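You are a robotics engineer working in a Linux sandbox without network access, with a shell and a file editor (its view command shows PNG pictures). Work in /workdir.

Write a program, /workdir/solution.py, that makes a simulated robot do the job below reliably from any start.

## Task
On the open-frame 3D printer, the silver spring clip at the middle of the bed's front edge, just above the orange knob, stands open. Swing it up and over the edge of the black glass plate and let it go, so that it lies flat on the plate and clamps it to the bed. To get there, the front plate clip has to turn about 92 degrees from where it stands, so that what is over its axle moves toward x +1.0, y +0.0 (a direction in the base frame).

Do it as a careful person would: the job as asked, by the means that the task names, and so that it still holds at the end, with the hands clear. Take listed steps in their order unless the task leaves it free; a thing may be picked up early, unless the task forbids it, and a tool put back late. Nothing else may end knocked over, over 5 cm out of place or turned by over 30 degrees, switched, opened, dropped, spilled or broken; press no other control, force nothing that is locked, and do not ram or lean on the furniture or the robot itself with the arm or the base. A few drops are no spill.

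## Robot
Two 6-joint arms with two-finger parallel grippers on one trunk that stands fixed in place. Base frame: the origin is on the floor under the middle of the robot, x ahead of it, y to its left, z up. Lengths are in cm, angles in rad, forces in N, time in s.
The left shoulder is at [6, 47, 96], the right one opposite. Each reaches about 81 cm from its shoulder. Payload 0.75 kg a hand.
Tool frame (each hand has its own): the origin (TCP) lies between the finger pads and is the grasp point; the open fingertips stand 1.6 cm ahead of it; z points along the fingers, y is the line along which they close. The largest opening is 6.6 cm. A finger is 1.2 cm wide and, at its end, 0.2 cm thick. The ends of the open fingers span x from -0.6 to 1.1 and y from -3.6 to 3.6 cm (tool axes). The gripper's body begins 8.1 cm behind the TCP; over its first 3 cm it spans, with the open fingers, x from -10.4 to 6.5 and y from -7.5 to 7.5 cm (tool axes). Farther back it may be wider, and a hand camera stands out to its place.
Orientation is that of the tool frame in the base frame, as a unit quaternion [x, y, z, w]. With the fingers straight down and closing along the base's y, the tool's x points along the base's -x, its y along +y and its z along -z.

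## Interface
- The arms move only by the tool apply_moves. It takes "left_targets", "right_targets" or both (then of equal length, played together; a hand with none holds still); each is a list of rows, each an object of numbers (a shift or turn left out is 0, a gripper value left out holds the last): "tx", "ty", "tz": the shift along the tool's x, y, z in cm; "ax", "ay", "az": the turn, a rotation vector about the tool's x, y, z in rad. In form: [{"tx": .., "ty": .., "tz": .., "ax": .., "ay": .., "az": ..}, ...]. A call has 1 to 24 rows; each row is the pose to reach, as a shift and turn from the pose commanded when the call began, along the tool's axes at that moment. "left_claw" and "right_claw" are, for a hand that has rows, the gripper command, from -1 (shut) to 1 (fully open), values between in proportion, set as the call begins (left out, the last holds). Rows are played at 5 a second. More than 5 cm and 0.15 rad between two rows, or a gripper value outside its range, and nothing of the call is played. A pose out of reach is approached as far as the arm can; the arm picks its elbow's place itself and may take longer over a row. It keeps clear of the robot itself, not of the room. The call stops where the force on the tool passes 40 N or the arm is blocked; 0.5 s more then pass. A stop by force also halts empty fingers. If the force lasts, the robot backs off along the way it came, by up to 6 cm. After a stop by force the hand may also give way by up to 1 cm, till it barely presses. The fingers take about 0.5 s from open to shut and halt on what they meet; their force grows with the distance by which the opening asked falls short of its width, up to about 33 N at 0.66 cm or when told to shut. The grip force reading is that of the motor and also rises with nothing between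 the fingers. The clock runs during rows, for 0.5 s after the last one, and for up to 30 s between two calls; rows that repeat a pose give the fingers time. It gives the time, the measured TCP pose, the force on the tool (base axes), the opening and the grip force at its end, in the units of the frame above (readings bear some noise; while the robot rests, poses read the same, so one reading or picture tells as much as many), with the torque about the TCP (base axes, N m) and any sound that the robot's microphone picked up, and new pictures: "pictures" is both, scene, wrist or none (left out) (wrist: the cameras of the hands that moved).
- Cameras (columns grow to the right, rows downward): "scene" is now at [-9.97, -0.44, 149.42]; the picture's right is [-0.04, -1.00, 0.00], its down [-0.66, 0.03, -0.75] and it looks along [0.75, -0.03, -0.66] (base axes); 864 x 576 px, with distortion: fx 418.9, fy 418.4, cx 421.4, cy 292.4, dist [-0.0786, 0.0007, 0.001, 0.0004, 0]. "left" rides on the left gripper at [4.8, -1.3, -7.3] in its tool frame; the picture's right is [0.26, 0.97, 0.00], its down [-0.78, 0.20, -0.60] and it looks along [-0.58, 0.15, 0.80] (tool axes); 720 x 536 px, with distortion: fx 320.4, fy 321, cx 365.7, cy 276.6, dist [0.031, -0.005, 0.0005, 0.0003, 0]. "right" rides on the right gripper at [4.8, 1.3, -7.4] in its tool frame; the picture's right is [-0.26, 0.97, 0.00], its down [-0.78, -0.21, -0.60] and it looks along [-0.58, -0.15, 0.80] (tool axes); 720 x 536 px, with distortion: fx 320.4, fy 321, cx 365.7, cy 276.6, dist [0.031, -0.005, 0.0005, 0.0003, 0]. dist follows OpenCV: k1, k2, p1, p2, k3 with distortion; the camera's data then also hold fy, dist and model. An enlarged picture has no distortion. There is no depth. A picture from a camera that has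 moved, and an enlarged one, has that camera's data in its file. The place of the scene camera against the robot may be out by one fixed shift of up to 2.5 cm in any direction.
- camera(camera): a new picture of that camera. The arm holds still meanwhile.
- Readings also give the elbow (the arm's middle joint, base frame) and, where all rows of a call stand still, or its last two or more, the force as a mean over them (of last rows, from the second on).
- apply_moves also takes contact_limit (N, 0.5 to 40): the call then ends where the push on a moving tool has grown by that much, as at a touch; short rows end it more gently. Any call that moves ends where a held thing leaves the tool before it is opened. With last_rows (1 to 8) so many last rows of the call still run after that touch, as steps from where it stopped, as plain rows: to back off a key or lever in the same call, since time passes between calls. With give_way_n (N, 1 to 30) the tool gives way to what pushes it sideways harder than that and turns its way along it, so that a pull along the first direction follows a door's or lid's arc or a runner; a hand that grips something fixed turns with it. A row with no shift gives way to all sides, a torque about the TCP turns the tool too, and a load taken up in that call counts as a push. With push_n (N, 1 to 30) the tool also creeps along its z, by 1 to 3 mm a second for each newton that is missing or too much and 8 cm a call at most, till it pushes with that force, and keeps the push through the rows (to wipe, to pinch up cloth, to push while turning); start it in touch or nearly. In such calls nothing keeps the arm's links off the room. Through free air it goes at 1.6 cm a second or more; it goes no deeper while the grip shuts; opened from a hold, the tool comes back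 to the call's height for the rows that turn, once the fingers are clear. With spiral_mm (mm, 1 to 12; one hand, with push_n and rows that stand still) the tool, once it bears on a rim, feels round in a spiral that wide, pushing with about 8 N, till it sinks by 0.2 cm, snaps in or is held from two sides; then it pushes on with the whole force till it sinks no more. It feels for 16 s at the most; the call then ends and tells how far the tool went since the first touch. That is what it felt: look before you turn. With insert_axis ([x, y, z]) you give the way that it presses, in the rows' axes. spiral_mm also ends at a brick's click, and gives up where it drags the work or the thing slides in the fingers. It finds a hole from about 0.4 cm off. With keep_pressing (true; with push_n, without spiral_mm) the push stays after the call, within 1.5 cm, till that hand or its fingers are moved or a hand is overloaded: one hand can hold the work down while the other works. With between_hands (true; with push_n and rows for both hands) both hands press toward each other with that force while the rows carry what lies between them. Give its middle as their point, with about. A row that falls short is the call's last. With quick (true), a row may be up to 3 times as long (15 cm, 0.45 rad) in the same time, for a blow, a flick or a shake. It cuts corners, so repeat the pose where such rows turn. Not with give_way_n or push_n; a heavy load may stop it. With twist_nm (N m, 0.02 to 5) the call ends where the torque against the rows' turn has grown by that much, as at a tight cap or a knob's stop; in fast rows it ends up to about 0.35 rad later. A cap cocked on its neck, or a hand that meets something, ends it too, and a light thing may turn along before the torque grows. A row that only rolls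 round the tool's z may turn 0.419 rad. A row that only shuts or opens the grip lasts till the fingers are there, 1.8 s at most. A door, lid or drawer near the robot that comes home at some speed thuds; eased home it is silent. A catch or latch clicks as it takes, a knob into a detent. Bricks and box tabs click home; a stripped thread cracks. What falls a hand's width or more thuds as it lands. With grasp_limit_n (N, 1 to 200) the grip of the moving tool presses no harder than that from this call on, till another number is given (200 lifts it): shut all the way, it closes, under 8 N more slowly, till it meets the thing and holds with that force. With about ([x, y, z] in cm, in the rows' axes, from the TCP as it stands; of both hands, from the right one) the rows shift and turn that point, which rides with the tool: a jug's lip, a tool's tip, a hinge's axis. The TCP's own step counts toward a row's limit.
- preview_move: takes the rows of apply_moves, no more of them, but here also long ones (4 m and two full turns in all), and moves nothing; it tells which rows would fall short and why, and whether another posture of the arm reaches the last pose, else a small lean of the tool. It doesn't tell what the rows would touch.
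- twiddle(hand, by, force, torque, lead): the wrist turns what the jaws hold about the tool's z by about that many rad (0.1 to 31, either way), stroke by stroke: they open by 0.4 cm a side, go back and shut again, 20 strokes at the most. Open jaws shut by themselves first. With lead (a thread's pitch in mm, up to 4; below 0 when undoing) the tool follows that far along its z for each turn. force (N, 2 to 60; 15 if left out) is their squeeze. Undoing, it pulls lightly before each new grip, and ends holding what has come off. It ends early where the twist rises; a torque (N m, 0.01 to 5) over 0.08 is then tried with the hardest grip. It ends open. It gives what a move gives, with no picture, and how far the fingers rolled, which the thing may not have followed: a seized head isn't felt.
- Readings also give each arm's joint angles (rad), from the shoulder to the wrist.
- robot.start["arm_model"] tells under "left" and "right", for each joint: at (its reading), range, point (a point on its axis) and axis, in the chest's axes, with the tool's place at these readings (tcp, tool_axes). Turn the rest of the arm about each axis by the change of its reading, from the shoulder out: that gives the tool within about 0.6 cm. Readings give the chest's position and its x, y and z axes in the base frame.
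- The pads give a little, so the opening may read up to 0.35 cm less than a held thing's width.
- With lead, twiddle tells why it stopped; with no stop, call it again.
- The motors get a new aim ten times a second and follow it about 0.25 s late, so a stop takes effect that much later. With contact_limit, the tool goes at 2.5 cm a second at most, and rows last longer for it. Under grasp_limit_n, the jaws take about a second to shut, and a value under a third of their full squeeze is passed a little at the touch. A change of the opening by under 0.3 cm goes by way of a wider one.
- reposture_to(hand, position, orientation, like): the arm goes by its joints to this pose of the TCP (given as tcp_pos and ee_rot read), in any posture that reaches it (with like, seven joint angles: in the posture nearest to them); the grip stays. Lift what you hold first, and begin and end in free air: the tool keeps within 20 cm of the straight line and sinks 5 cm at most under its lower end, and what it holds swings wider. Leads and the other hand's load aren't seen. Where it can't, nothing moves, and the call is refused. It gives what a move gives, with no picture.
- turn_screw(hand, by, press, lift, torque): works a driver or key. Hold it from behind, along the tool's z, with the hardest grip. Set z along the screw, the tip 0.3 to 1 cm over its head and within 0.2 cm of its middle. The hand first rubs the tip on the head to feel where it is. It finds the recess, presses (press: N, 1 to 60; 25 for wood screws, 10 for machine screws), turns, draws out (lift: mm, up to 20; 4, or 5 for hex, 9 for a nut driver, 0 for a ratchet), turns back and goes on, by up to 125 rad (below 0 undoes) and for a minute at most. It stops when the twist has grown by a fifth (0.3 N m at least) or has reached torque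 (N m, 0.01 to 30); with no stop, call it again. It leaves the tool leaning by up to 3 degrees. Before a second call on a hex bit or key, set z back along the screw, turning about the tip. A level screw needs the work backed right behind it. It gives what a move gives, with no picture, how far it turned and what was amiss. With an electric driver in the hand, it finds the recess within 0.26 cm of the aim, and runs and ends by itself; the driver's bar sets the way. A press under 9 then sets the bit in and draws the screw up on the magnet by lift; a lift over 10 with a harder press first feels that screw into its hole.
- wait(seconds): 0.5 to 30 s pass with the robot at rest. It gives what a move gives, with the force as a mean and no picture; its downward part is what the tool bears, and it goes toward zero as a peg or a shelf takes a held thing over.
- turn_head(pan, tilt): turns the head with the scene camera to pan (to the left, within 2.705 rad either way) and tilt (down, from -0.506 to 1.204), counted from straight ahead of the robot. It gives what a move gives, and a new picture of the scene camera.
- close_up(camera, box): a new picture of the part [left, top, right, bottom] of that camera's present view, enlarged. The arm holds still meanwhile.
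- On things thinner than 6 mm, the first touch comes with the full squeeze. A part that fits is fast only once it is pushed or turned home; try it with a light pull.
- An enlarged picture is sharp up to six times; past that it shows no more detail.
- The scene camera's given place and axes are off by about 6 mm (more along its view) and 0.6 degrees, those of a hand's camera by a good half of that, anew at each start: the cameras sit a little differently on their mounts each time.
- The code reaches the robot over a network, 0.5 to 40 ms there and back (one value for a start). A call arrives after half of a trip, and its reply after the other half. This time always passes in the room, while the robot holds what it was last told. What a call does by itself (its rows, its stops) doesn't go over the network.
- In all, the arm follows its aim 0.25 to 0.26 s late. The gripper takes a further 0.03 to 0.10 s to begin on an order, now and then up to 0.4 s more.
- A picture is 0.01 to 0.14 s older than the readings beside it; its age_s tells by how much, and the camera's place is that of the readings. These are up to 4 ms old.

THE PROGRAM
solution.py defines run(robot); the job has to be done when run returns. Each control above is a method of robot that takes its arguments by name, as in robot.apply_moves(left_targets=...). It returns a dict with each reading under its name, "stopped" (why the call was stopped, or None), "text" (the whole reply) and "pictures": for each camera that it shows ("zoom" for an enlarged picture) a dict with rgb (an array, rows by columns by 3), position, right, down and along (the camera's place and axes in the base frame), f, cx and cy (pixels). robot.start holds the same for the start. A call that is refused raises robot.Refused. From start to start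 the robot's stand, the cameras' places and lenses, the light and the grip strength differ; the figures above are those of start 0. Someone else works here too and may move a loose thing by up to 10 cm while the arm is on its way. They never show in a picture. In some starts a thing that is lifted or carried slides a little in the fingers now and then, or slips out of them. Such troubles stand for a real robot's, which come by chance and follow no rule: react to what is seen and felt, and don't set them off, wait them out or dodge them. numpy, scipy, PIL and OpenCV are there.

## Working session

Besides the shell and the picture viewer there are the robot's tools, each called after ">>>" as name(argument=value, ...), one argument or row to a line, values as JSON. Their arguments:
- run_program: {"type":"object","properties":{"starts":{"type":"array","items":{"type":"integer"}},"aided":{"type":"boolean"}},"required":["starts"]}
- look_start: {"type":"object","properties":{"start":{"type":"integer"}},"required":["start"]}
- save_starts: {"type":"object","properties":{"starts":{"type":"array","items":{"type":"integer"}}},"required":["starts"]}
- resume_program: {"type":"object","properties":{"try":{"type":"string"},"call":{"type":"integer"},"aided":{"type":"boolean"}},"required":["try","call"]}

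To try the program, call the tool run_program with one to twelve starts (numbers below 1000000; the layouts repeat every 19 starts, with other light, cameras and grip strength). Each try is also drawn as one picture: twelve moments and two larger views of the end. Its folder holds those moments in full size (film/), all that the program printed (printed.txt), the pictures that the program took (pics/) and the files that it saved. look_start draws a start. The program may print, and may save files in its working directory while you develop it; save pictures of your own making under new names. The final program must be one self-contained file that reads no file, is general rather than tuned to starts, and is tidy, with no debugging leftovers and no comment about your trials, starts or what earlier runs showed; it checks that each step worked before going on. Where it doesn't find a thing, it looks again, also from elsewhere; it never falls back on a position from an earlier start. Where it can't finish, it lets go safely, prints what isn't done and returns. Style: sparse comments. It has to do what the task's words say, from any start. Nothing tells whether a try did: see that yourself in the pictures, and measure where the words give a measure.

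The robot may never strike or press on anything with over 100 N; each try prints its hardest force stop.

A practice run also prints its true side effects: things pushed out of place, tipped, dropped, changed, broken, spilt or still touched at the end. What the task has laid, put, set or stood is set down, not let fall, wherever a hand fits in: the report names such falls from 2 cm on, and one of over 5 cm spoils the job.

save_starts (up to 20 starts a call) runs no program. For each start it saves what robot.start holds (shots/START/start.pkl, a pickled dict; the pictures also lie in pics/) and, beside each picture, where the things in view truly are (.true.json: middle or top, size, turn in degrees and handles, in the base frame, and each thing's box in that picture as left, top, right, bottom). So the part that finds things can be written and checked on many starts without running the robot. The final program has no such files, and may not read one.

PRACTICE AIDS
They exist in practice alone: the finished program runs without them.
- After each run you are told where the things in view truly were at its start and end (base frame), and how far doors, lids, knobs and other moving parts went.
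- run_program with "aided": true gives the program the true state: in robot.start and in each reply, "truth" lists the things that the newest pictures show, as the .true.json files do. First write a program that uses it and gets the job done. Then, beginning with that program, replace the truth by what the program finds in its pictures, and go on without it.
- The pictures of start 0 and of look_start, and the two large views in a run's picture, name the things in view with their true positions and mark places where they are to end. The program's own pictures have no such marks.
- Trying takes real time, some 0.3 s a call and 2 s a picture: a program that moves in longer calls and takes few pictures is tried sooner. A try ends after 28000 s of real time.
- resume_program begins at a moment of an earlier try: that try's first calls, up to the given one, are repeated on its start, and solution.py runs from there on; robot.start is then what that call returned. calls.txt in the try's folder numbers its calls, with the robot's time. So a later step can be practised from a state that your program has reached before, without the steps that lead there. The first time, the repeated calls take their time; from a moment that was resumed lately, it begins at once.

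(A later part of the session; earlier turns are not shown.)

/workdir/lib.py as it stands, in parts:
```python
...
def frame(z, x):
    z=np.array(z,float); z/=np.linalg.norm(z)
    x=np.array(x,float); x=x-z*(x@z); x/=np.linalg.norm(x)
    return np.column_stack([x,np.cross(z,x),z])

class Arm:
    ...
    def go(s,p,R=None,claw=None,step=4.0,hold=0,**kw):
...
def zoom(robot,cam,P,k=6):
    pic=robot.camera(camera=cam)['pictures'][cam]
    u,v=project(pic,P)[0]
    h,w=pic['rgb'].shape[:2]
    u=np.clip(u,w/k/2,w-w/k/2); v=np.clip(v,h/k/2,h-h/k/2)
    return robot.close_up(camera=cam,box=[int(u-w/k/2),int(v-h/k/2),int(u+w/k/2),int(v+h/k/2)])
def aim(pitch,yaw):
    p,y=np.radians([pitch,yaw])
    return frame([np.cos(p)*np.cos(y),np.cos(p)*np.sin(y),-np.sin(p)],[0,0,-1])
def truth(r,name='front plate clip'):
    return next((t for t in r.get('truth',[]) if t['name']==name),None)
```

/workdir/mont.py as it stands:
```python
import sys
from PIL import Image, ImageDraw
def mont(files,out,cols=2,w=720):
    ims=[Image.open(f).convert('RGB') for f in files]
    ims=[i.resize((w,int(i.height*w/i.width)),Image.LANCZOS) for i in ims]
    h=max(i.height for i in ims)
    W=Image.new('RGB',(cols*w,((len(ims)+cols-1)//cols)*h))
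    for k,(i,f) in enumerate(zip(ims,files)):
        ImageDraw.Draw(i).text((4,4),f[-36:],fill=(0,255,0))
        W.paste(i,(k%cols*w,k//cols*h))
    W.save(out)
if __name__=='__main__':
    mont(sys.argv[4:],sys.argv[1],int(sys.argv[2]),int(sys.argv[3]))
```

View /workdir/m.png

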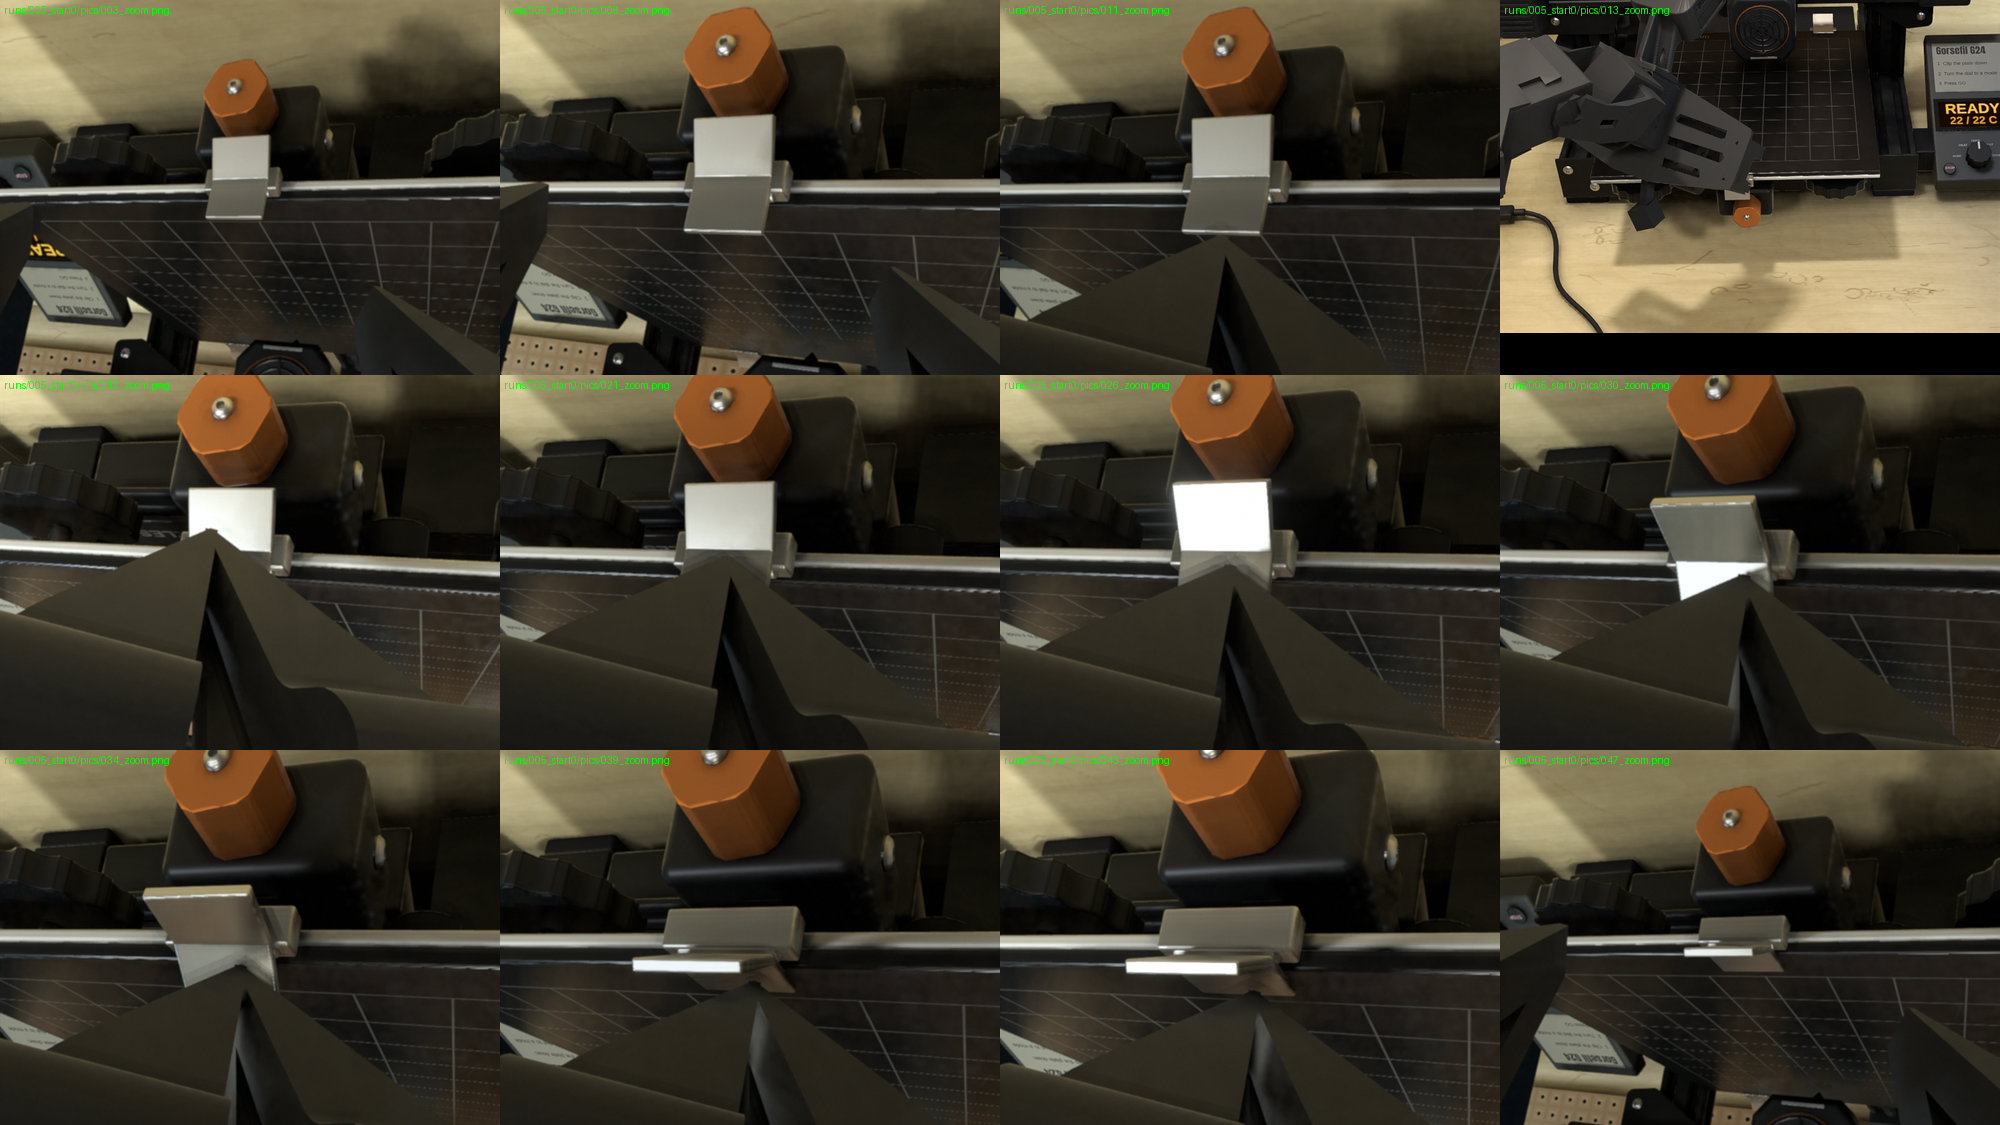

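```bash
cd /workdir; cat > mdl.py <<'E'
import numpy as np, cv2, json
from scipy.spatial.transform import Rotation as Rot
from scipy.ndimage import map_coordinates, gaussian_filter1d
from PIL import Image

def load(path):
    d=json.load(open(path.replace('.png','.json')))
    d={k:(np.array(v,float) if isinstance(v,list) else v) for k,v in d.items()}
    d['rgb']=np.array(Image.open(path).convert('RGB'))
    return d
D0=dict(u0=-0.1,u1=1.3,w0=0.13,w1=0.33,W=1.0,ta=28.,tl=1.4,tt=0.2,tu=-0.1,tw=0.35,
        bx0=-0.25,bx1=0.35,BW=1.3,bz0=-0.7,bz1=0.0,ex=0.35,ez0=-0.6,ez1=-0.3,gx=0.4,gz=0.1,
        ky=-0.6,kz=-3.5,kr=1.2,kx0=-0.7,kx1=0.9,kp=0.,g0=2.0,gy=0.1,gs=2.0,gsx=2.0,by=0.05,bh=11.75)
def prism(poly,axis,lo,hi):
    poly=np.array(poly,float); n=len(poly)
    V=np.vstack([np.insert(poly,axis,lo,axis=1),np.insert(poly,axis,hi,axis=1)])
    c=V.mean(0)
    N=[]
    for i in range(n):
        e=poly[(i+1)%n]-poly[i]
        m=np.insert([e[1],-e[0]],axis,0); m/=np.linalg.norm(m)
        N.append(m*np.sign(m@(V[i]-c)))
    a=np.eye(3)[axis]; N+=[-a,a]
    N=np.array(N); d=np.r_[np.sum(N[:n]*V[:n],1),-lo,hi]
    E=[]
    for i in range(n):
        j=(i+1)%n
        E+=[(i,j,i,n),(i+n,j+n,i,n+1),(j,j+n,i,j)]
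    return V,N,d,np.array(E)
def rect(a0,a1,b0,b1): return [(a0,b0),(a1,b0),(a1,b1),(a0,b1)]
def rot2(p,deg):
    c,s=np.cos(np.radians(deg)),np.sin(np.radians(deg))
    return np.array(p,float)@np.array([[c,s],[-s,c]])
def solids(D,th,dx=0):
    leaf=rot2(rect(D['u0'],D['u1'],D['w0'],D['w1']),th)
    tab=rot2(rot2(rect(-D['tl'],0,-D['tt'],0),-D['ta'])+[D['tu'],D['tw']],th)
    an=np.radians(D['kp']+45*np.arange(8))
    return dict(leaf=prism(leaf,1,-D['W'],D['W']),tab=prism(tab,1,-D['W'],D['W']),
      bracket=prism(rect(D['bx0'],D['bx1'],D['bz0'],D['bz1']),1,-D['BW'],D['BW']),
      bed=prism(rect(D['ex'],23.8,D['ez0'],D['ez1']),1,D['by']-D['bh'],D['by']+D['bh']),
      glass=prism(rect(D['gx'],23.7,D['ez1'],D['gz']),1,D['by']-11.7,D['by']+11.7),
      knob=prism(np.c_[D['ky']+D['kr']*np.cos(an),D['kz']+D['kr']*np.sin(an)],0,D['kx0']+dx,D['kx1']+dx))
def segments(D,th,dx=0):
    S=solids(D,th,dx); A=[];B=[];nm=[]
    for k,(V,N,d,E) in S.items():
        for n,e in enumerate(E): A.append(V[e[0]]);B.append(V[e[1]]);nm.append((k,n))
    for i in range(-5,6):
        A.append([D['g0'],D['gy']+i*D['gs'],D['gz']+1e-3]);B.append([D['g0']+5*D['gsx'],D['gy']+i*D['gs'],D['gz']+1e-3]);nm.append(('grid',i))
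    for i in range(3):
        A.append([D['g0']+i*D['gsx'],D['gy']-5*D['gs'],D['gz']+1e-3]);B.append([D['g0']+i*D['gsx'],D['gy']+5*D['gs'],D['gz']+1e-3]);nm.append(('row',i))
    return np.array(A),np.array(B),nm,S
def hidden(P,C,S):
    h=np.zeros(len(P),bool); d=C-P; d/=np.linalg.norm(d,axis=1)[:,None]
    for V,N,o,E in S.values():
        num=o-0.004-P@N.T; den=d@N.T
        t=num/np.where(abs(den)<1e-9,1e-9,den)
        t0=np.where(den<0,t,0).max(1).clip(0); t1=np.where(den>=0,t,1e9).min(1)
        h|=t1>t0
    return h
def proj(pic,R,t,P):
    q=P@R.T+t
    return q[...,:2]/np.maximum(q[...,2:],0.5)*pic['f']+[pic['cx'],pic['cy']]
def nominal(pic,P):
    R=np.array([pic['right'],pic['down'],pic['along']]); R=Rot.from_matrix(R).as_matrix()
    return R,R@(np.array(P)-pic['position'])
def draw(pic,R,t,D,th,dx=0,k=2,gain=0.6):
    im=(255*(pic['rgb']/255.)**gain).astype(np.uint8)
    im=cv2.resize(im,None,fx=k,fy=k,interpolation=cv2.INTER_CUBIC)
    A,B,nm,S=segments(D,th,dx)
    for a,b,n in zip(A,B,nm):
        L=np.linalg.norm(b-a); s=np.linspace(0,1,int(L/0.08)+2)[:,None]; P=a+(b-a)*s
        P=P[~hidden(P,-R.T@t,S)]
        for u in proj(pic,R,t,P): cv2.circle(im,tuple(int(round(x*16)) for x in (u+0.5)*k-0.5),16,(0,255,0) if n[0] not in('leaf','tab') else (255,0,255),-1,cv2.LINE_AA,4)
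    return im
E
python3 - <<'E'
from mdl import *
ims=[]
for f in ['004_start0/pics/004_zoom','004_start0/pics/010_zoom','005_start0/pics/008_zoom','003_start0/pics/001_zoom']:
    p=load(f'runs/{f}.png'); R,t=nominal(p,[52.3,4.1,102.1])
    ims.append(cv2.resize(draw(p,R,t,D0,92),(900,675),interpolation=cv2.INTER_AREA))
Image.fromarray(np.vstack([np.hstack(ims[:2]),np.hstack(ims[2:])])).save('m.png')
E
```

```text
(no output)
```

View /workdir/m.png

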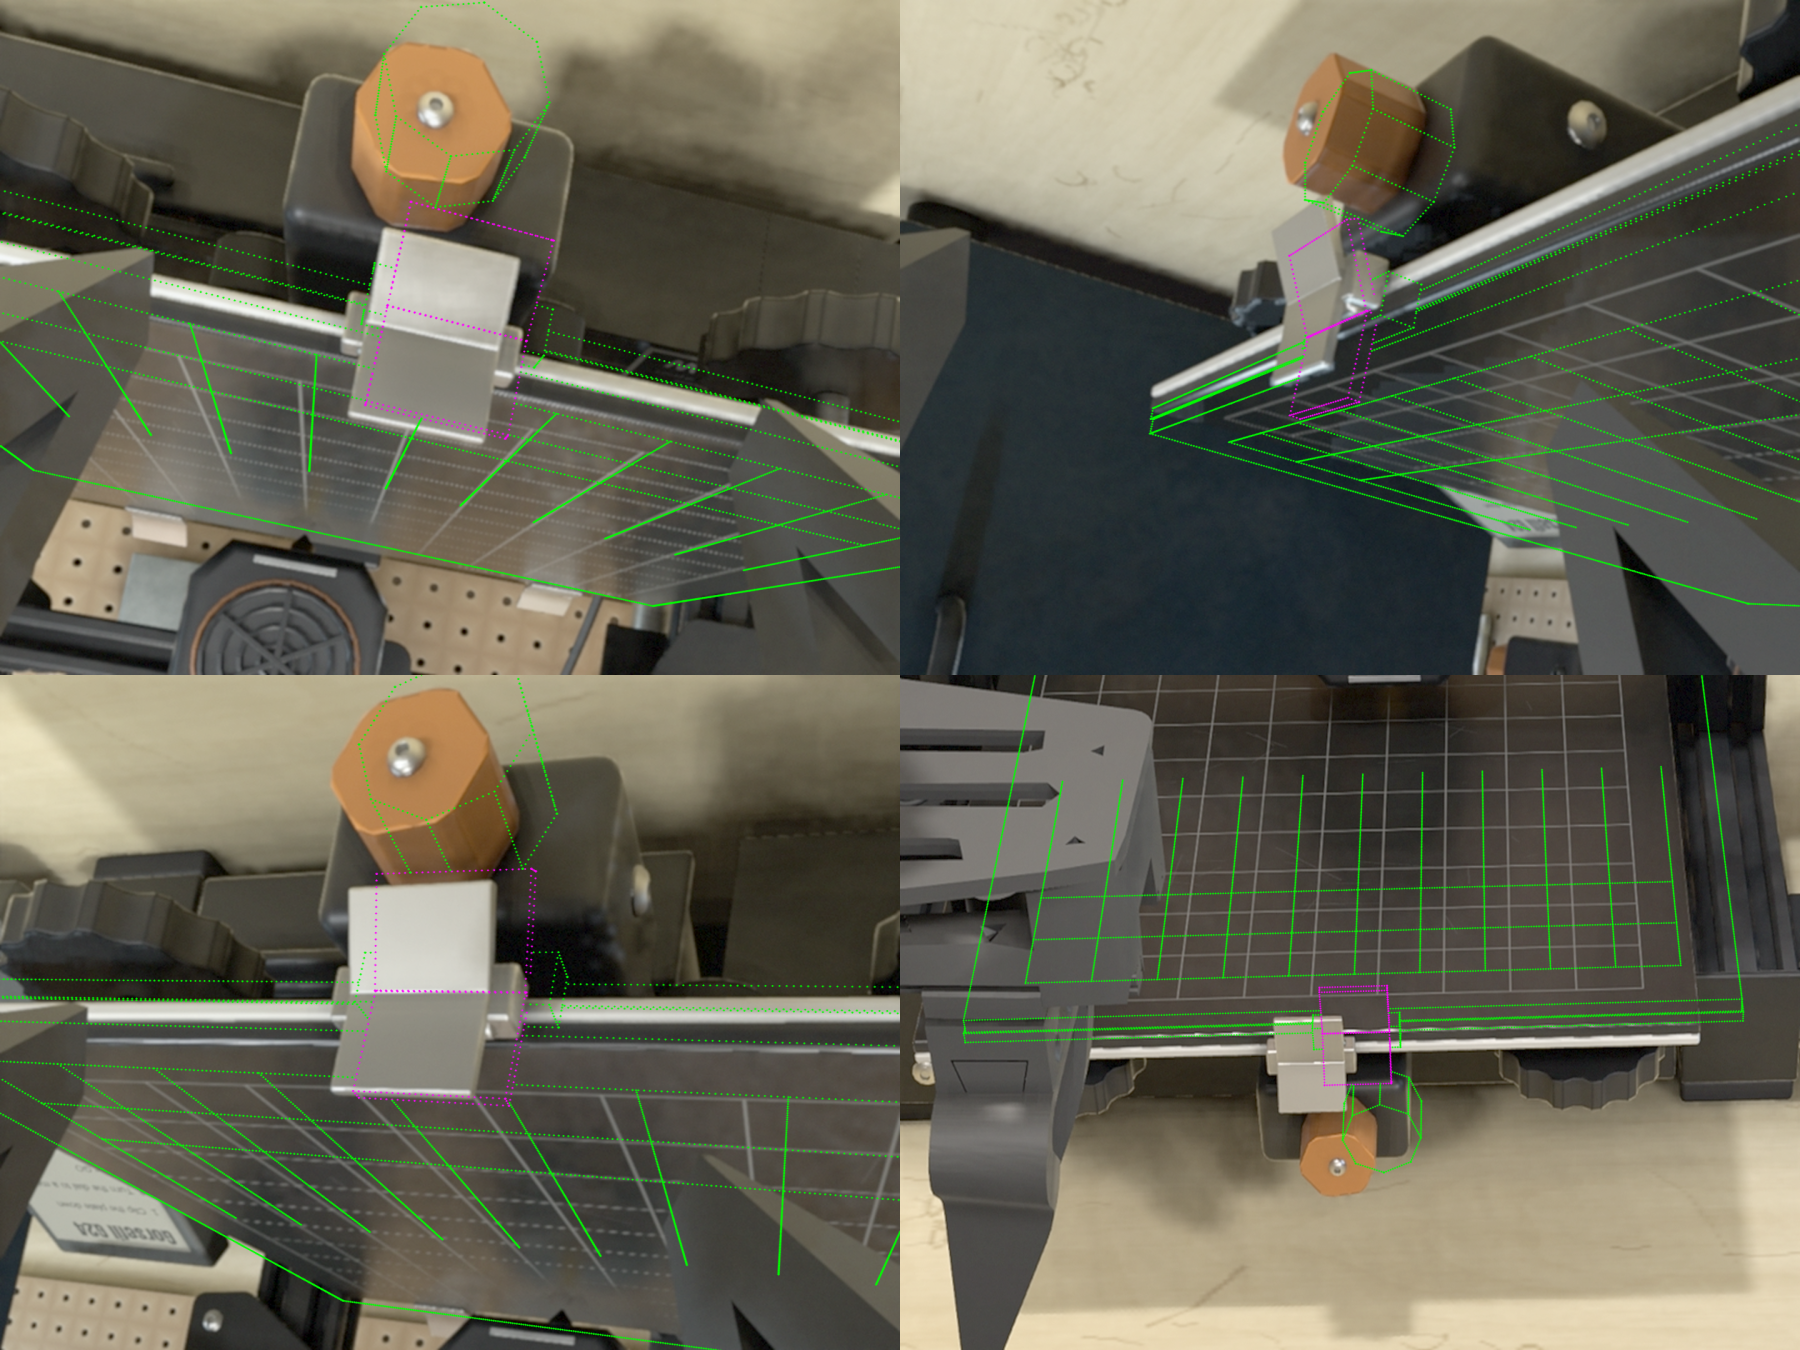

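```bash
cd /workdir; cat > crop.py <<'E'
import sys,numpy as np,cv2
from PIL import Image
def crop(f,x0,y0,x1,y1,k=3,gain=0.7,step=20):
    im=np.array(Image.open(f).convert('RGB'))[y0:y1,x0:x1]
    im=(255*(im/255.)**gain).astype(np.uint8)
    im=cv2.resize(im,None,fx=k,fy=k,interpolation=cv2.INTER_CUBIC)
    for x in range(-(-x0//step)*step,x1,step):
        X=int((x-x0+.5)*k); cv2.putText(im,str(x),(X-12,12),0,0.4,(0,255,255),1)
        for y in range(-(-y0//step)*step,y1,step):
            Y=int((y-y0+.5)*k); cv2.circle(im,(X,Y),1,(0,255,255),-1)
    for y in range(-(-y0//step)*step,y1,step):
        cv2.putText(im,str(y),(0,int((y-y0+.5)*k)+4),0,0.4,(0,255,255),1)
    return im
E
python3 - <<'E'
from crop import *
a=crop('runs/004_start0/pics/004_zoom.png',250,10,450,370)
b=crop('runs/005_start0/pics/008_zoom.png',250,0,450,360)
c=crop('runs/004_start0/pics/010_zoom.png',260,0,460,360)
Image.fromarray(np.hstack([a,b,c])).save('m.png')
E
```

```text
(no output)
```

View /workdir/m.png

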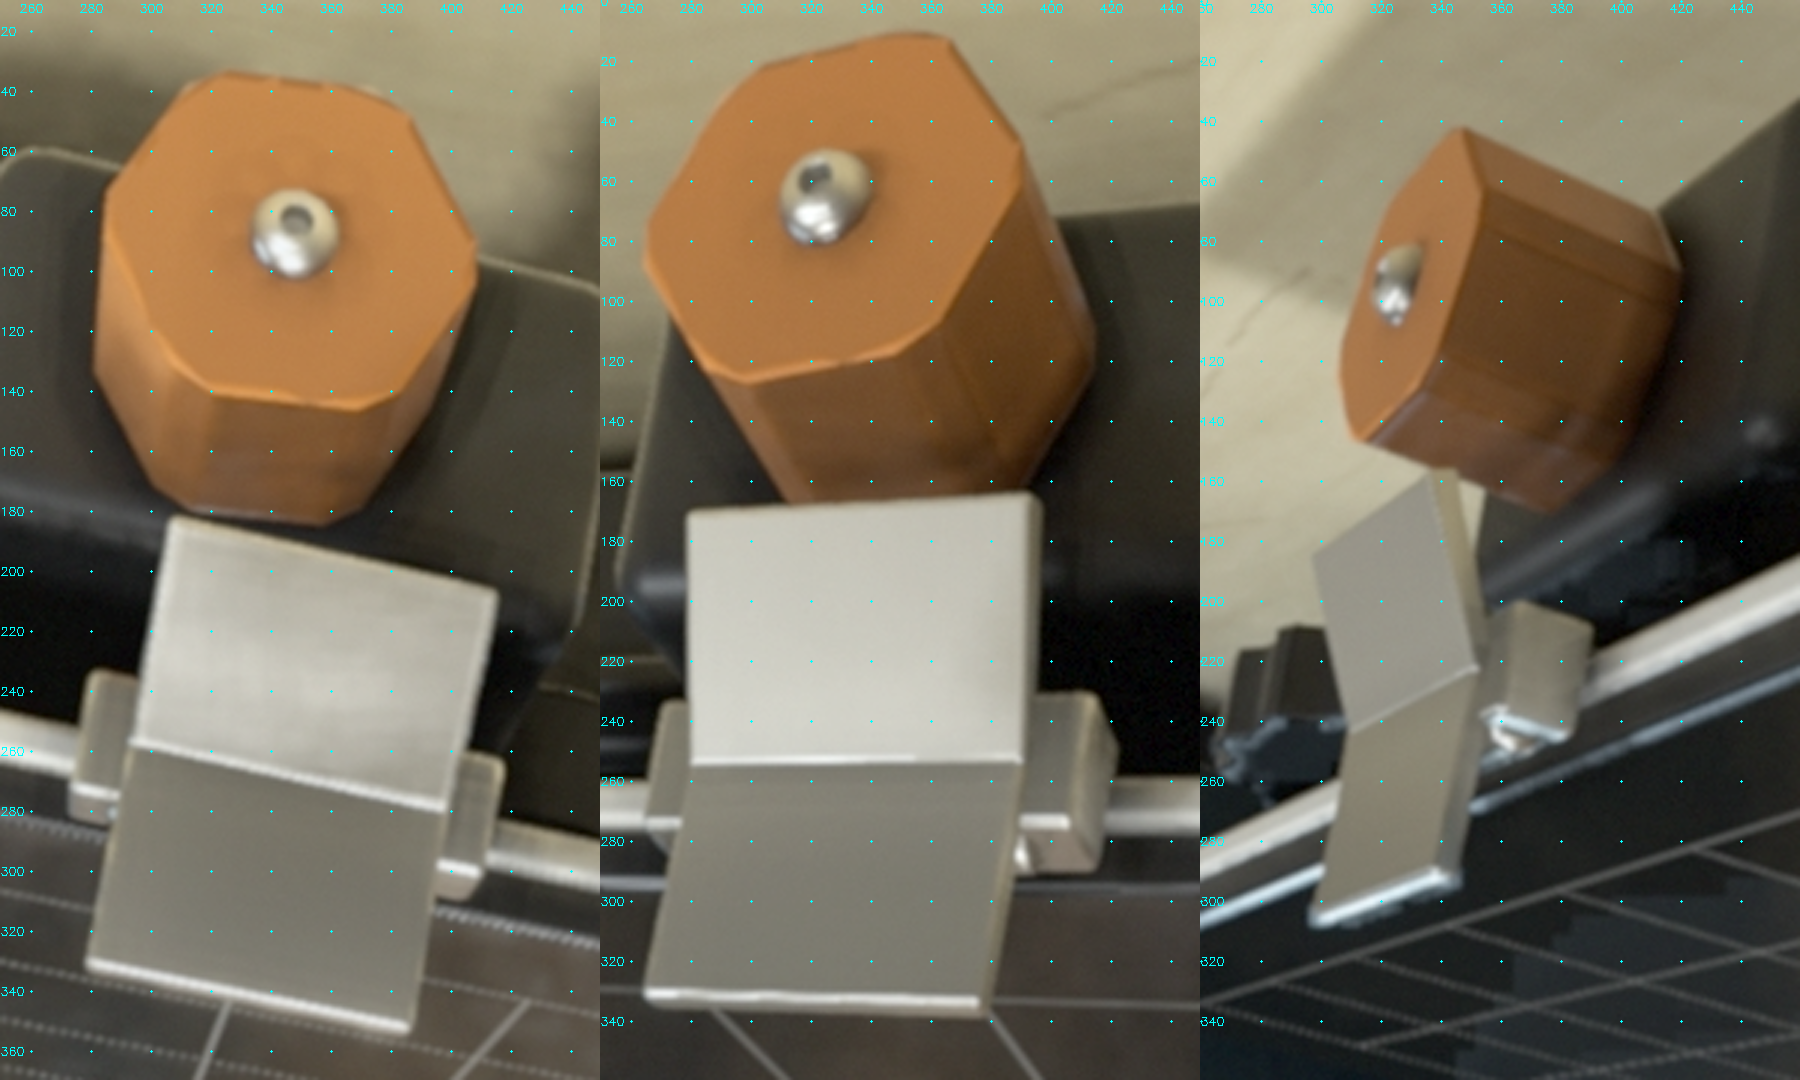

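```bash
cd /workdir; python3 - <<'E'
import re
s=open('mdl.py').read()
s=s.replace("an=np.radians(D['kp']+45*np.arange(8))","an=np.radians((60*np.arange(6)[:,None]+[-D['kp'],D['kp']]).ravel())").replace("kr=1.2,kx0=-0.7,kx1=0.9,kp=0.","kr=1.15,kx0=-0.7,kx1=0.9,kp=7.")
open('mdl.py','w').write(s)
E
cat > ba.py <<'E'
from mdl import *
from scipy.optimize import least_squares
import pickle
def pt(D,th,n,s=1):
    tab=lambda u,w: rot2(rot2([(u,w)],-D['ta'])+[D['tu'],D['tw']],th)[0]
    f=lambda q,y:np.array([q[0],y,q[1]])
    if n=='te': return f(tab(-D['tl'],0),s*D['W'])
    if n=='tei': return f(tab(-D['tl'],-D['tt']),s*D['W'])
    if n=='be': return f(tab(0,0),s*D['W'])
    if n=='lt': return f(rot2([(D['u1'],D['w1'])],th)[0],s*D['W'])
    if n=='lti': return f(rot2([(D['u1'],D['w0'])],th)[0],s*D['W'])
    if n[0]=='B': return np.array([D['bx'+n[1]],s*D['BW'],D['bz'+n[2]]])
    if n[0]=='k': return np.array([D['kx'+n[1]],D['ky']+D['kr']*np.cos(np.radians(s)),D['kz']+D['kr']*np.sin(np.radians(s))])
    if n[0]=='g': return np.array([D['g0']+int(n[1:])*D['gsx'],D['gy']+s*D['gs'],D['gz']])
L={'004_start0/pics/004_zoom':[('te',-1,306,181),('te',1,416,207),('be',-1,293,256),('be',1,398,279),('lt',-1,279,329),('lt',1,386,351),('B00',-1,279,232),('B00',1,418,263),('B01',-1,273,271),('B01',1,411,299),('k0',180,285,81),('k0',0,408,97),('k0',120,314,136),('k0',60,376,143),('k0',240,317,36),('k0',300,378,43),('g0',-2,144,284),('g0',-1,240,304),('g0',1,426,343),('g0',2,516,362)],
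'005_start0/pics/008_zoom':[('te',-1,278.5,170),('te',1,393,163.5),('be',-1,280,254),('be',1,390,253),('lt',-1,264,331),('lt',1,376,333),('B00',-1,269,233),('B00',1,414,230),('B01',-1,264,273),('B01',1,406,273),('B11',1,415,289),('B10',1,423,248),('k0',180,265,82),('k0',0,390,52),('k0',120,291,124),('k0',60,357,113),('k0',240,296,27),('k0',300,357,11)],
'004_start0/pics/010_zoom':[('te',-1,297,184),('te',1,336,157),('tei',1,345,156),('be',-1,309.5,243),('be',1,352,222),('lt',-1,296.5,305),('lt',1,340,289),('lti',1,347,294),('B00',1,365,200),('B10',1,390,208),('B01',1,362,239),('B11',1,382,245),('k0',0,353,65),('k0',300,347,43),('k0',60,335,129),('k0',120,313,145),('k1',0,420,93)],
'003_start0/pics/001_zoom':[('lt',1,358,293),('lt',-1,425,293),('be',1,362,331),('be',-1,427,330),('te',1,363,373),('te',-1,429,372),('g0',2,267,276),('g0',1,331,275),('g0',-5,713,268),('g0',-2,522,271),('g4',-5,701,131),('k0',0,384,418),('k0',180,457,416)]}
free='u1 w0 W ta tl tt tu tw bx0 bx1 BW bz0 bz1 ky kz kr kx0 kx1 g0 gy'.split()
pics={f:load(f'runs/{f}.png') for f in L}
nom={f:nominal(p,[52.3,4.1,102.1]) for f,p in pics.items()}
def un(x):
    D=dict(D0); D.update(zip(free,x)); c=x[len(free):].reshape(-1,6)
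    return D,{f:(nom[f][0]@Rot.from_rotvec(v[:3]).as_matrix(),nom[f][1]+v[3:]) for f,v in zip(L,c)}
x0=np.r_[[D0[k] for k in free],np.zeros(6*len(L))]
def res(x):
    D,C=un(x); r=[]
    for f in L:
        for n,s,u,v in L[f]: r+=list(proj(pics[f],*C[f],pt(D,92,n,s))-[u,v])
    return np.r_[r,(x-x0)[:len(free)]*np.array([.1 if k=='ta' else 3 for k in free]),((x-x0)[len(free):].reshape(-1,6)*[30,30,30,1,1,1]).ravel()]
o=least_squares(res,x0,loss='soft_l1'); D,C=un(o.x)
print({k:round(D[k],3) for k in free}); print(np.round(o.x[len(free):].reshape(-1,6)*[57.3,57.3,57.3,1,1,1],2)); print(np.abs(o.fun).max(),np.std(o.fun))
pickle.dump((D,C),open('ba.pkl','wb'))
ims=[cv2.resize(draw(pics[f],*C[f],D,92),(900,675),interpolation=cv2.INTER_AREA) for f in L]
Image.fromarray(np.vstack([np.hstack(ims[:2]),np.hstack(ims[2:])])).save('m.png')
E
python3 ba.py
```

```text
{'u1': np.float64(1.089), 'w0': np.float64(0.138), 'W': np.float64(0.995), 'ta': np.float64(25.316), 'tl': np.float64(1.337), 'tt': np.float64(0.197), 'tu': np.float64(-0.334), 'tw': np.float64(0.299), 'bx0': np.float64(-0.208), 'bx1': np.float64(0.375), 'BW': np.float64(1.298), 'bz0': np.float64(-0.757), 'bz1': np.float64(-0.007), 'ky': np.float64(-0.603), 'kz': np.float64(-3.659), 'kr': np.float64(1.154), 'kx0': np.float64(-0.496), 'kx1': np.float64(1.141), 'g0': np.float64(2.047), 'gy': np.float64(0.069)}
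[[-1.48 -0.13  1.92 -0.39  0.23  0.68]
 [-1.35  1.99  0.98 -0.42 -0.02  0.68]
 [ 1.35  4.23  0.66 -0.41 -0.51  0.83]
 [ 0.22  1.2  -0.26 -1.22  0.69 -1.21]]
9.052622335009858 2.401153327698281
```

View /workdir/m.png

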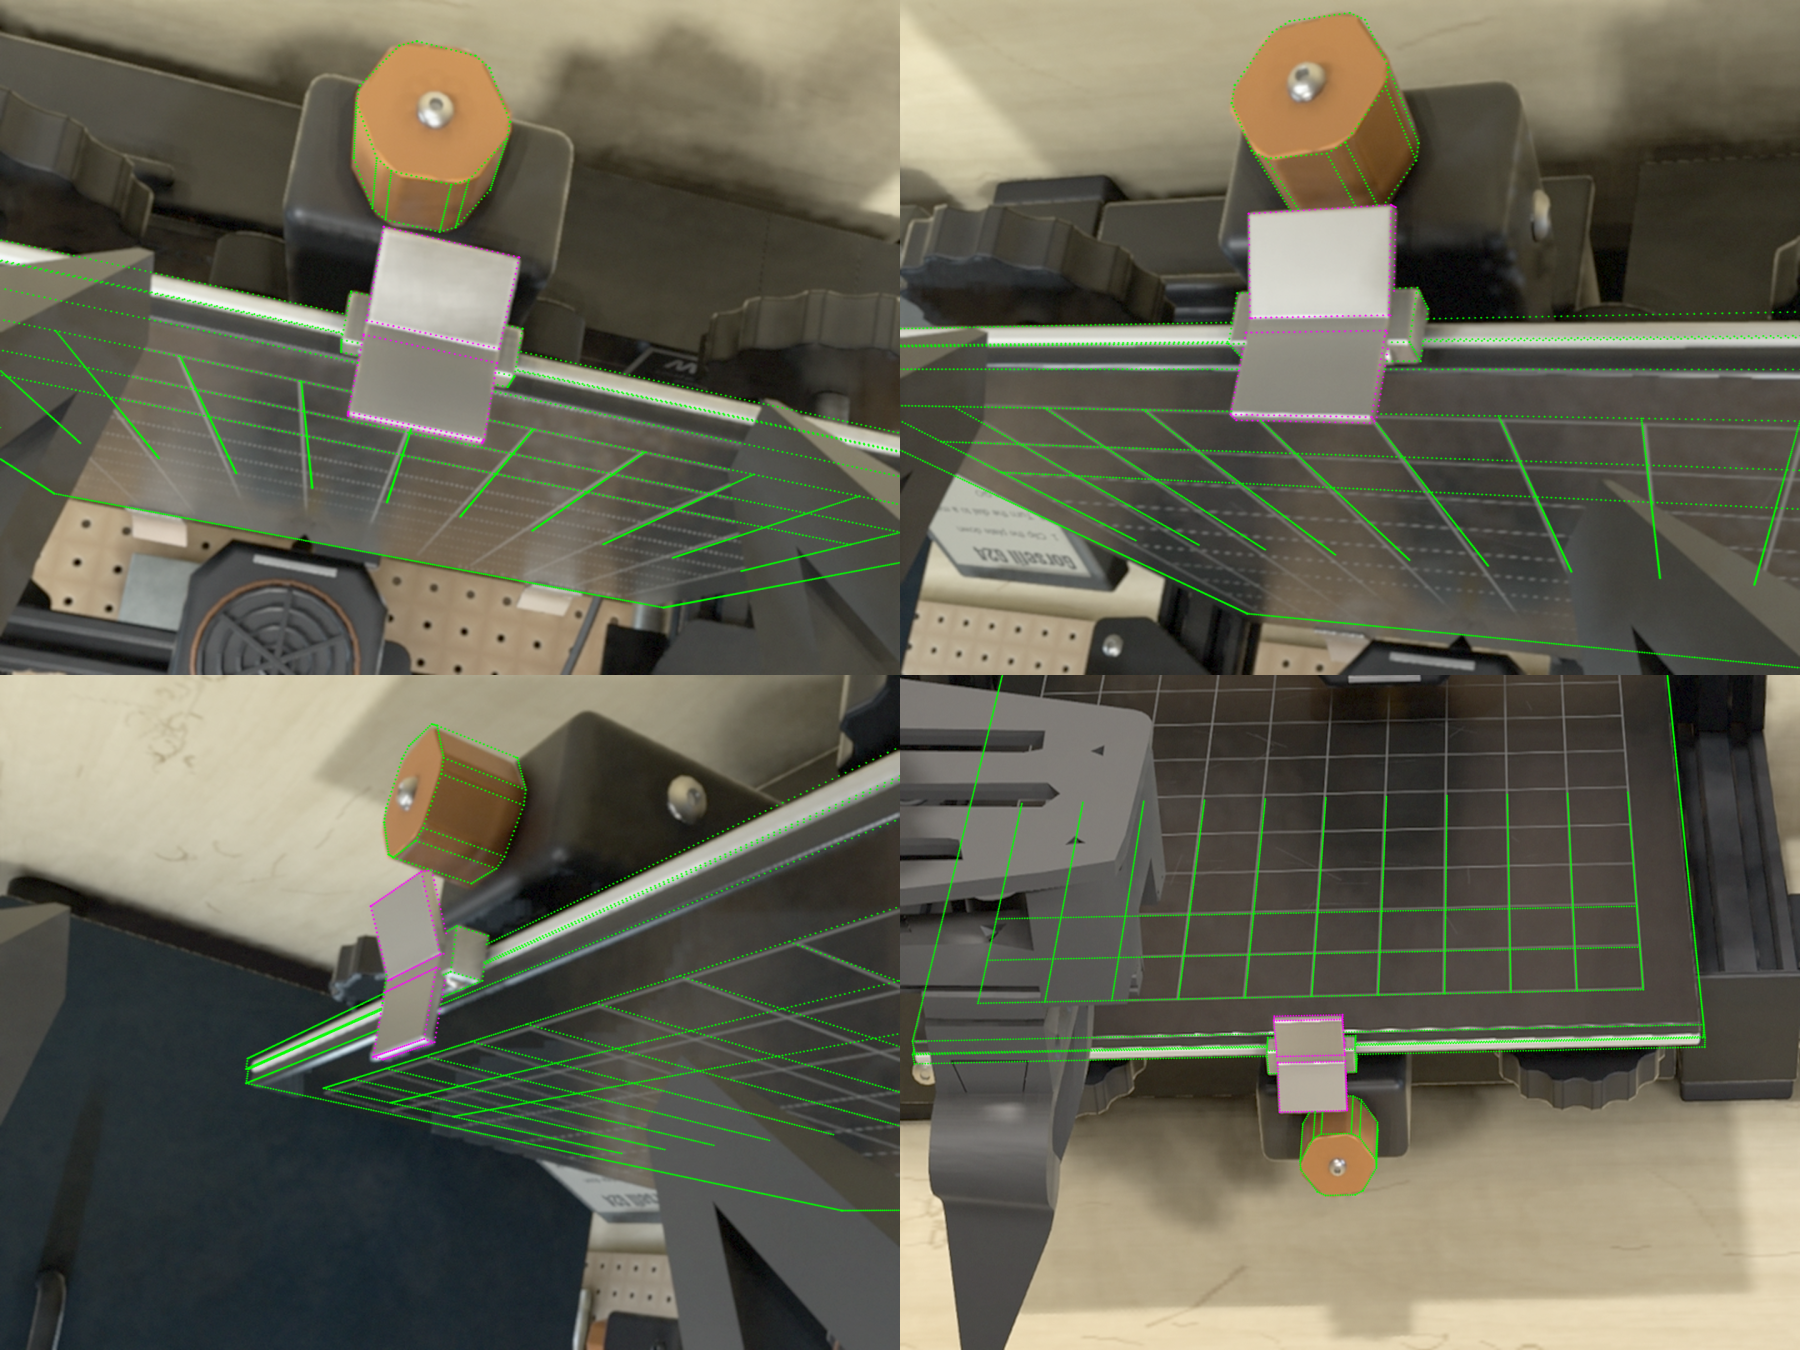

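```bash
cd /workdir; cat > body.py <<'E'
def run(robot):
    P=np.array(truth(robot.start)['pivot'])
    a=Arm(robot,'left')
    a.go([32,12,116],aim(80,-30),hold=2)
    robot.close_up(camera='left',box=[180,100,540,368])
    a.go(a.p,claw=-1,hold=4)
    robot.camera(camera='left')
    robot.close_up(camera='left',box=[240,130,480,309])
    C=robot.start['pictures']['scene']['position']
    p=np.array([25,8,112.])
    d=p-C; d/=np.linalg.norm(d)
    z=np.cross(d,[0,0,1]); z/=np.linalg.norm(z)
    x=np.cross(d,z)
    print(z,x)
    a.go(p,frame(z,x),hold=2)
    zoom(robot,'scene',p-2*z,6)
    a.go(p,frame(z,-d if -d@a.R[:,0]>0 else d),hold=2)
    zoom(robot,'scene',p-2*z,6)
E
cat lib.py body.py > solution.py
```

```text
(no output)
```

>>> run_program(
  starts=[1],
  aided=true,
)

```text
start 1: the program ran to its end; ended at 11 s after 11 calls; force stops 0; side effects: none; picture: runs/006_start1/film.png
truly, at the start (base frame, cm): front plate clip middle [56.8, 4.1, 101.9], turned to 92.0 degrees (shut -4.0, open 100.0); enclosed printer door middle [49.1, -49.0, 114.7], turned to 0.0 degrees (shut 0.0, open 115.0); enclosed printer print key middle [49.1, -53.0, 98.7], slid to -0.0 (shut 0.0, open 0.2); enclosed printer lamp key middle [49.1, -57.8, 98.7], slid to -0.0 (shut 0.0, open 0.2); front chamber bed knob middle [57.5, -51.0, 115.6], turned to -0.0 degrees (shut 0.0, open 720.0); enclosed printer stop key middle [49.1, -62.6, 98.7], slid to -0.0 (shut 0.0, open 0.2); enclosed printer gantry middle [63.0, -54.1, 127.5], slid to -0.0 (shut -4.5, open 3.5); bed belt knob middle [57.3, 3.5, 98.6], turned to 0.0 degrees (shut 0.0, open 720.0); enclosed printer bed middle [65.5, -51.1, 118.4], slid to 0.0 (shut -3.0, open 13.5); front inner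 levelling wheel middle [61.1, 12.4, 99.2], turned to 0.0 degrees (shut 0.0, open 720.0); rear inner chamber bed knob middle [68.5, -43.0, 115.6], turned to -0.0 degrees (shut 0.0, open 720.0); enclosed printer middle [70.3, -48.3, 111.8], turned -90.0 degrees; laptop enter key middle [60.3, 31.1, 93.5], slid to -0.0 (shut 0.0, open 0.2); clear hood middle [62.5, -45.6, 138.7], turned -90.0 degrees; front outer levelling wheel middle [61.1, -4.0, 99.2], turned to 0.0 degrees (shut 0.0, open 720.0); cable sleeve middle [65.9, -40.4, 137.8]
truly, at the end (base frame, cm): front plate clip middle [56.8, 4.1, 101.9], turned to 92.0 degrees (shut -4.0, open 100.0); enclosed printer door middle [49.1, -49.0, 114.7], turned to 0.0 degrees (shut 0.0, open 115.0); enclosed printer print key middle [49.1, -53.0, 98.7], slid to -0.0 (shut 0.0, open 0.2); enclosed printer lamp key middle [49.1, -57.8, 98.7], slid to -0.0 (shut 0.0, open 0.2); front chamber bed knob middle [57.5, -51.0, 115.6], turned to -0.0 degrees (shut 0.0, open 720.0); enclosed printer stop key middle [49.1, -62.6, 98.7], slid to -0.0 (shut 0.0, open 0.2); bed belt knob middle [57.3, 3.5, 98.6], turned to 0.0 degrees (shut 0.0, open 720.0); enclosed printer gantry middle [63.0, -54.1, 127.5], slid to -0.0 (shut -4.5, open 3.5); enclosed printer bed middle [65.5, -51.1, 118.4], slid to 0.0 (shut -3.0, open 13.5); front inner levelling wheel middle [61.1, 12.4, 99.2], turned to 0.0 degrees (shut 0.0, open 720.0); rear inner chamber bed knob middle [68.5, -43.0, 115.6], turned to -0.0 degrees (shut 0.0, open 720.0); enclosed printer middle [70.3, -48.3, 111.8], turned -90.0 degrees; front outer levelling wheel middle [61.1, -4.0, 99.2], turned to 0.0 degrees (shut 0.0, open 720.0); clear hood middle [62.5, -45.6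, 138.7], turned -90.0 degrees; cable sleeve middle [65.9, -40.4, 137.8]
truly, parts that move: front plate clip turns from -4 (shut) to 100 (open) degrees: 92 at the start, 92 to 92 on the way, 92 at the end; enclosed printer door turns from 0 (shut) to 115 (open) degrees: 0 at the start, 0 to 0 on the way, 0 at the end; enclosed printer print key slides from 0 (shut) to 2 (open) mm: -0 at the start, -0 to -0 on the way, -0 at the end; enclosed printer lamp key slides from 0 (shut) to 2 (open) mm: -0 at the start, -0 to -0 on the way, -0 at the end; front chamber bed knob turns from 0 (shut) to 720 (open) degrees: -0 at the start, -0 to -0 on the way, -0 at the end; enclosed printer stop key slides from 0 (shut) to 2 (open) mm: -0 at the start, -0 to -0 on the way, -0 at the end; enclosed printer gantry slides from -45 (shut) to 35 (open) mm: -0 at the start, -0 to -0 on the way, -0 at the end; bed belt knob turns from 0 (shut) to 720 (open) degrees: 0 at the start, 0 to 0 on the way, 0 at the end
go [ 32  12 116] -> [ 31.9   12.16 116.24] rot err [-0.1 -0.2  0.2] F [-9.9, 15.9, -15.9] w 6.6 None
go [ 32.  12. 116.] -> [ 31.91  12.06 116.22] rot err [-0.1 -0.1 -0. ] F [-8.8, 14.9, -13.9] w 0.0 None
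[ 0.14058055 -0.99006924  0.        ] [-0.69463479 -0.09863163 -0.71256881]
go [ 25.   8. 112.] -> [ 25.18   8.22 112.64] rot err [-0.1 -0.7  0.4] F [1.4, -0.9, 6.9] w 0.0 None
go [ 25.   8. 112.] -> [ 24.87   8.16 112.35] rot err [-0.6  5.7 -0.3] F [-1.5, -0.8, 3.1] w 0.0 None
```

```bash
cd /workdir; ls runs/006_start1/pics/*.png; python3 mont.py m.png 3 640 $(ls runs/006_start1/pics/*.png | tail -n +4 | grep -v scene); python3 -c "
from PIL import Image; import numpy as np
a=np.array(Image.open('m.png')); Image.fromarray((255*(a/255)**0.7).astype('uint8')).save('m.png')"
```

```text
runs/006_start1/pics/000_left.png
runs/006_start1/pics/000_right.png
runs/006_start1/pics/000_scene.png
runs/006_start1/pics/002_zoom.png
runs/006_start1/pics/004_left.png
runs/006_start1/pics/005_zoom.png
runs/006_start1/pics/008_scene.png
runs/006_start1/pics/009_zoom.png
runs/006_start1/pics/011_scene.png
runs/006_start1/pics/012_zoom.png
```

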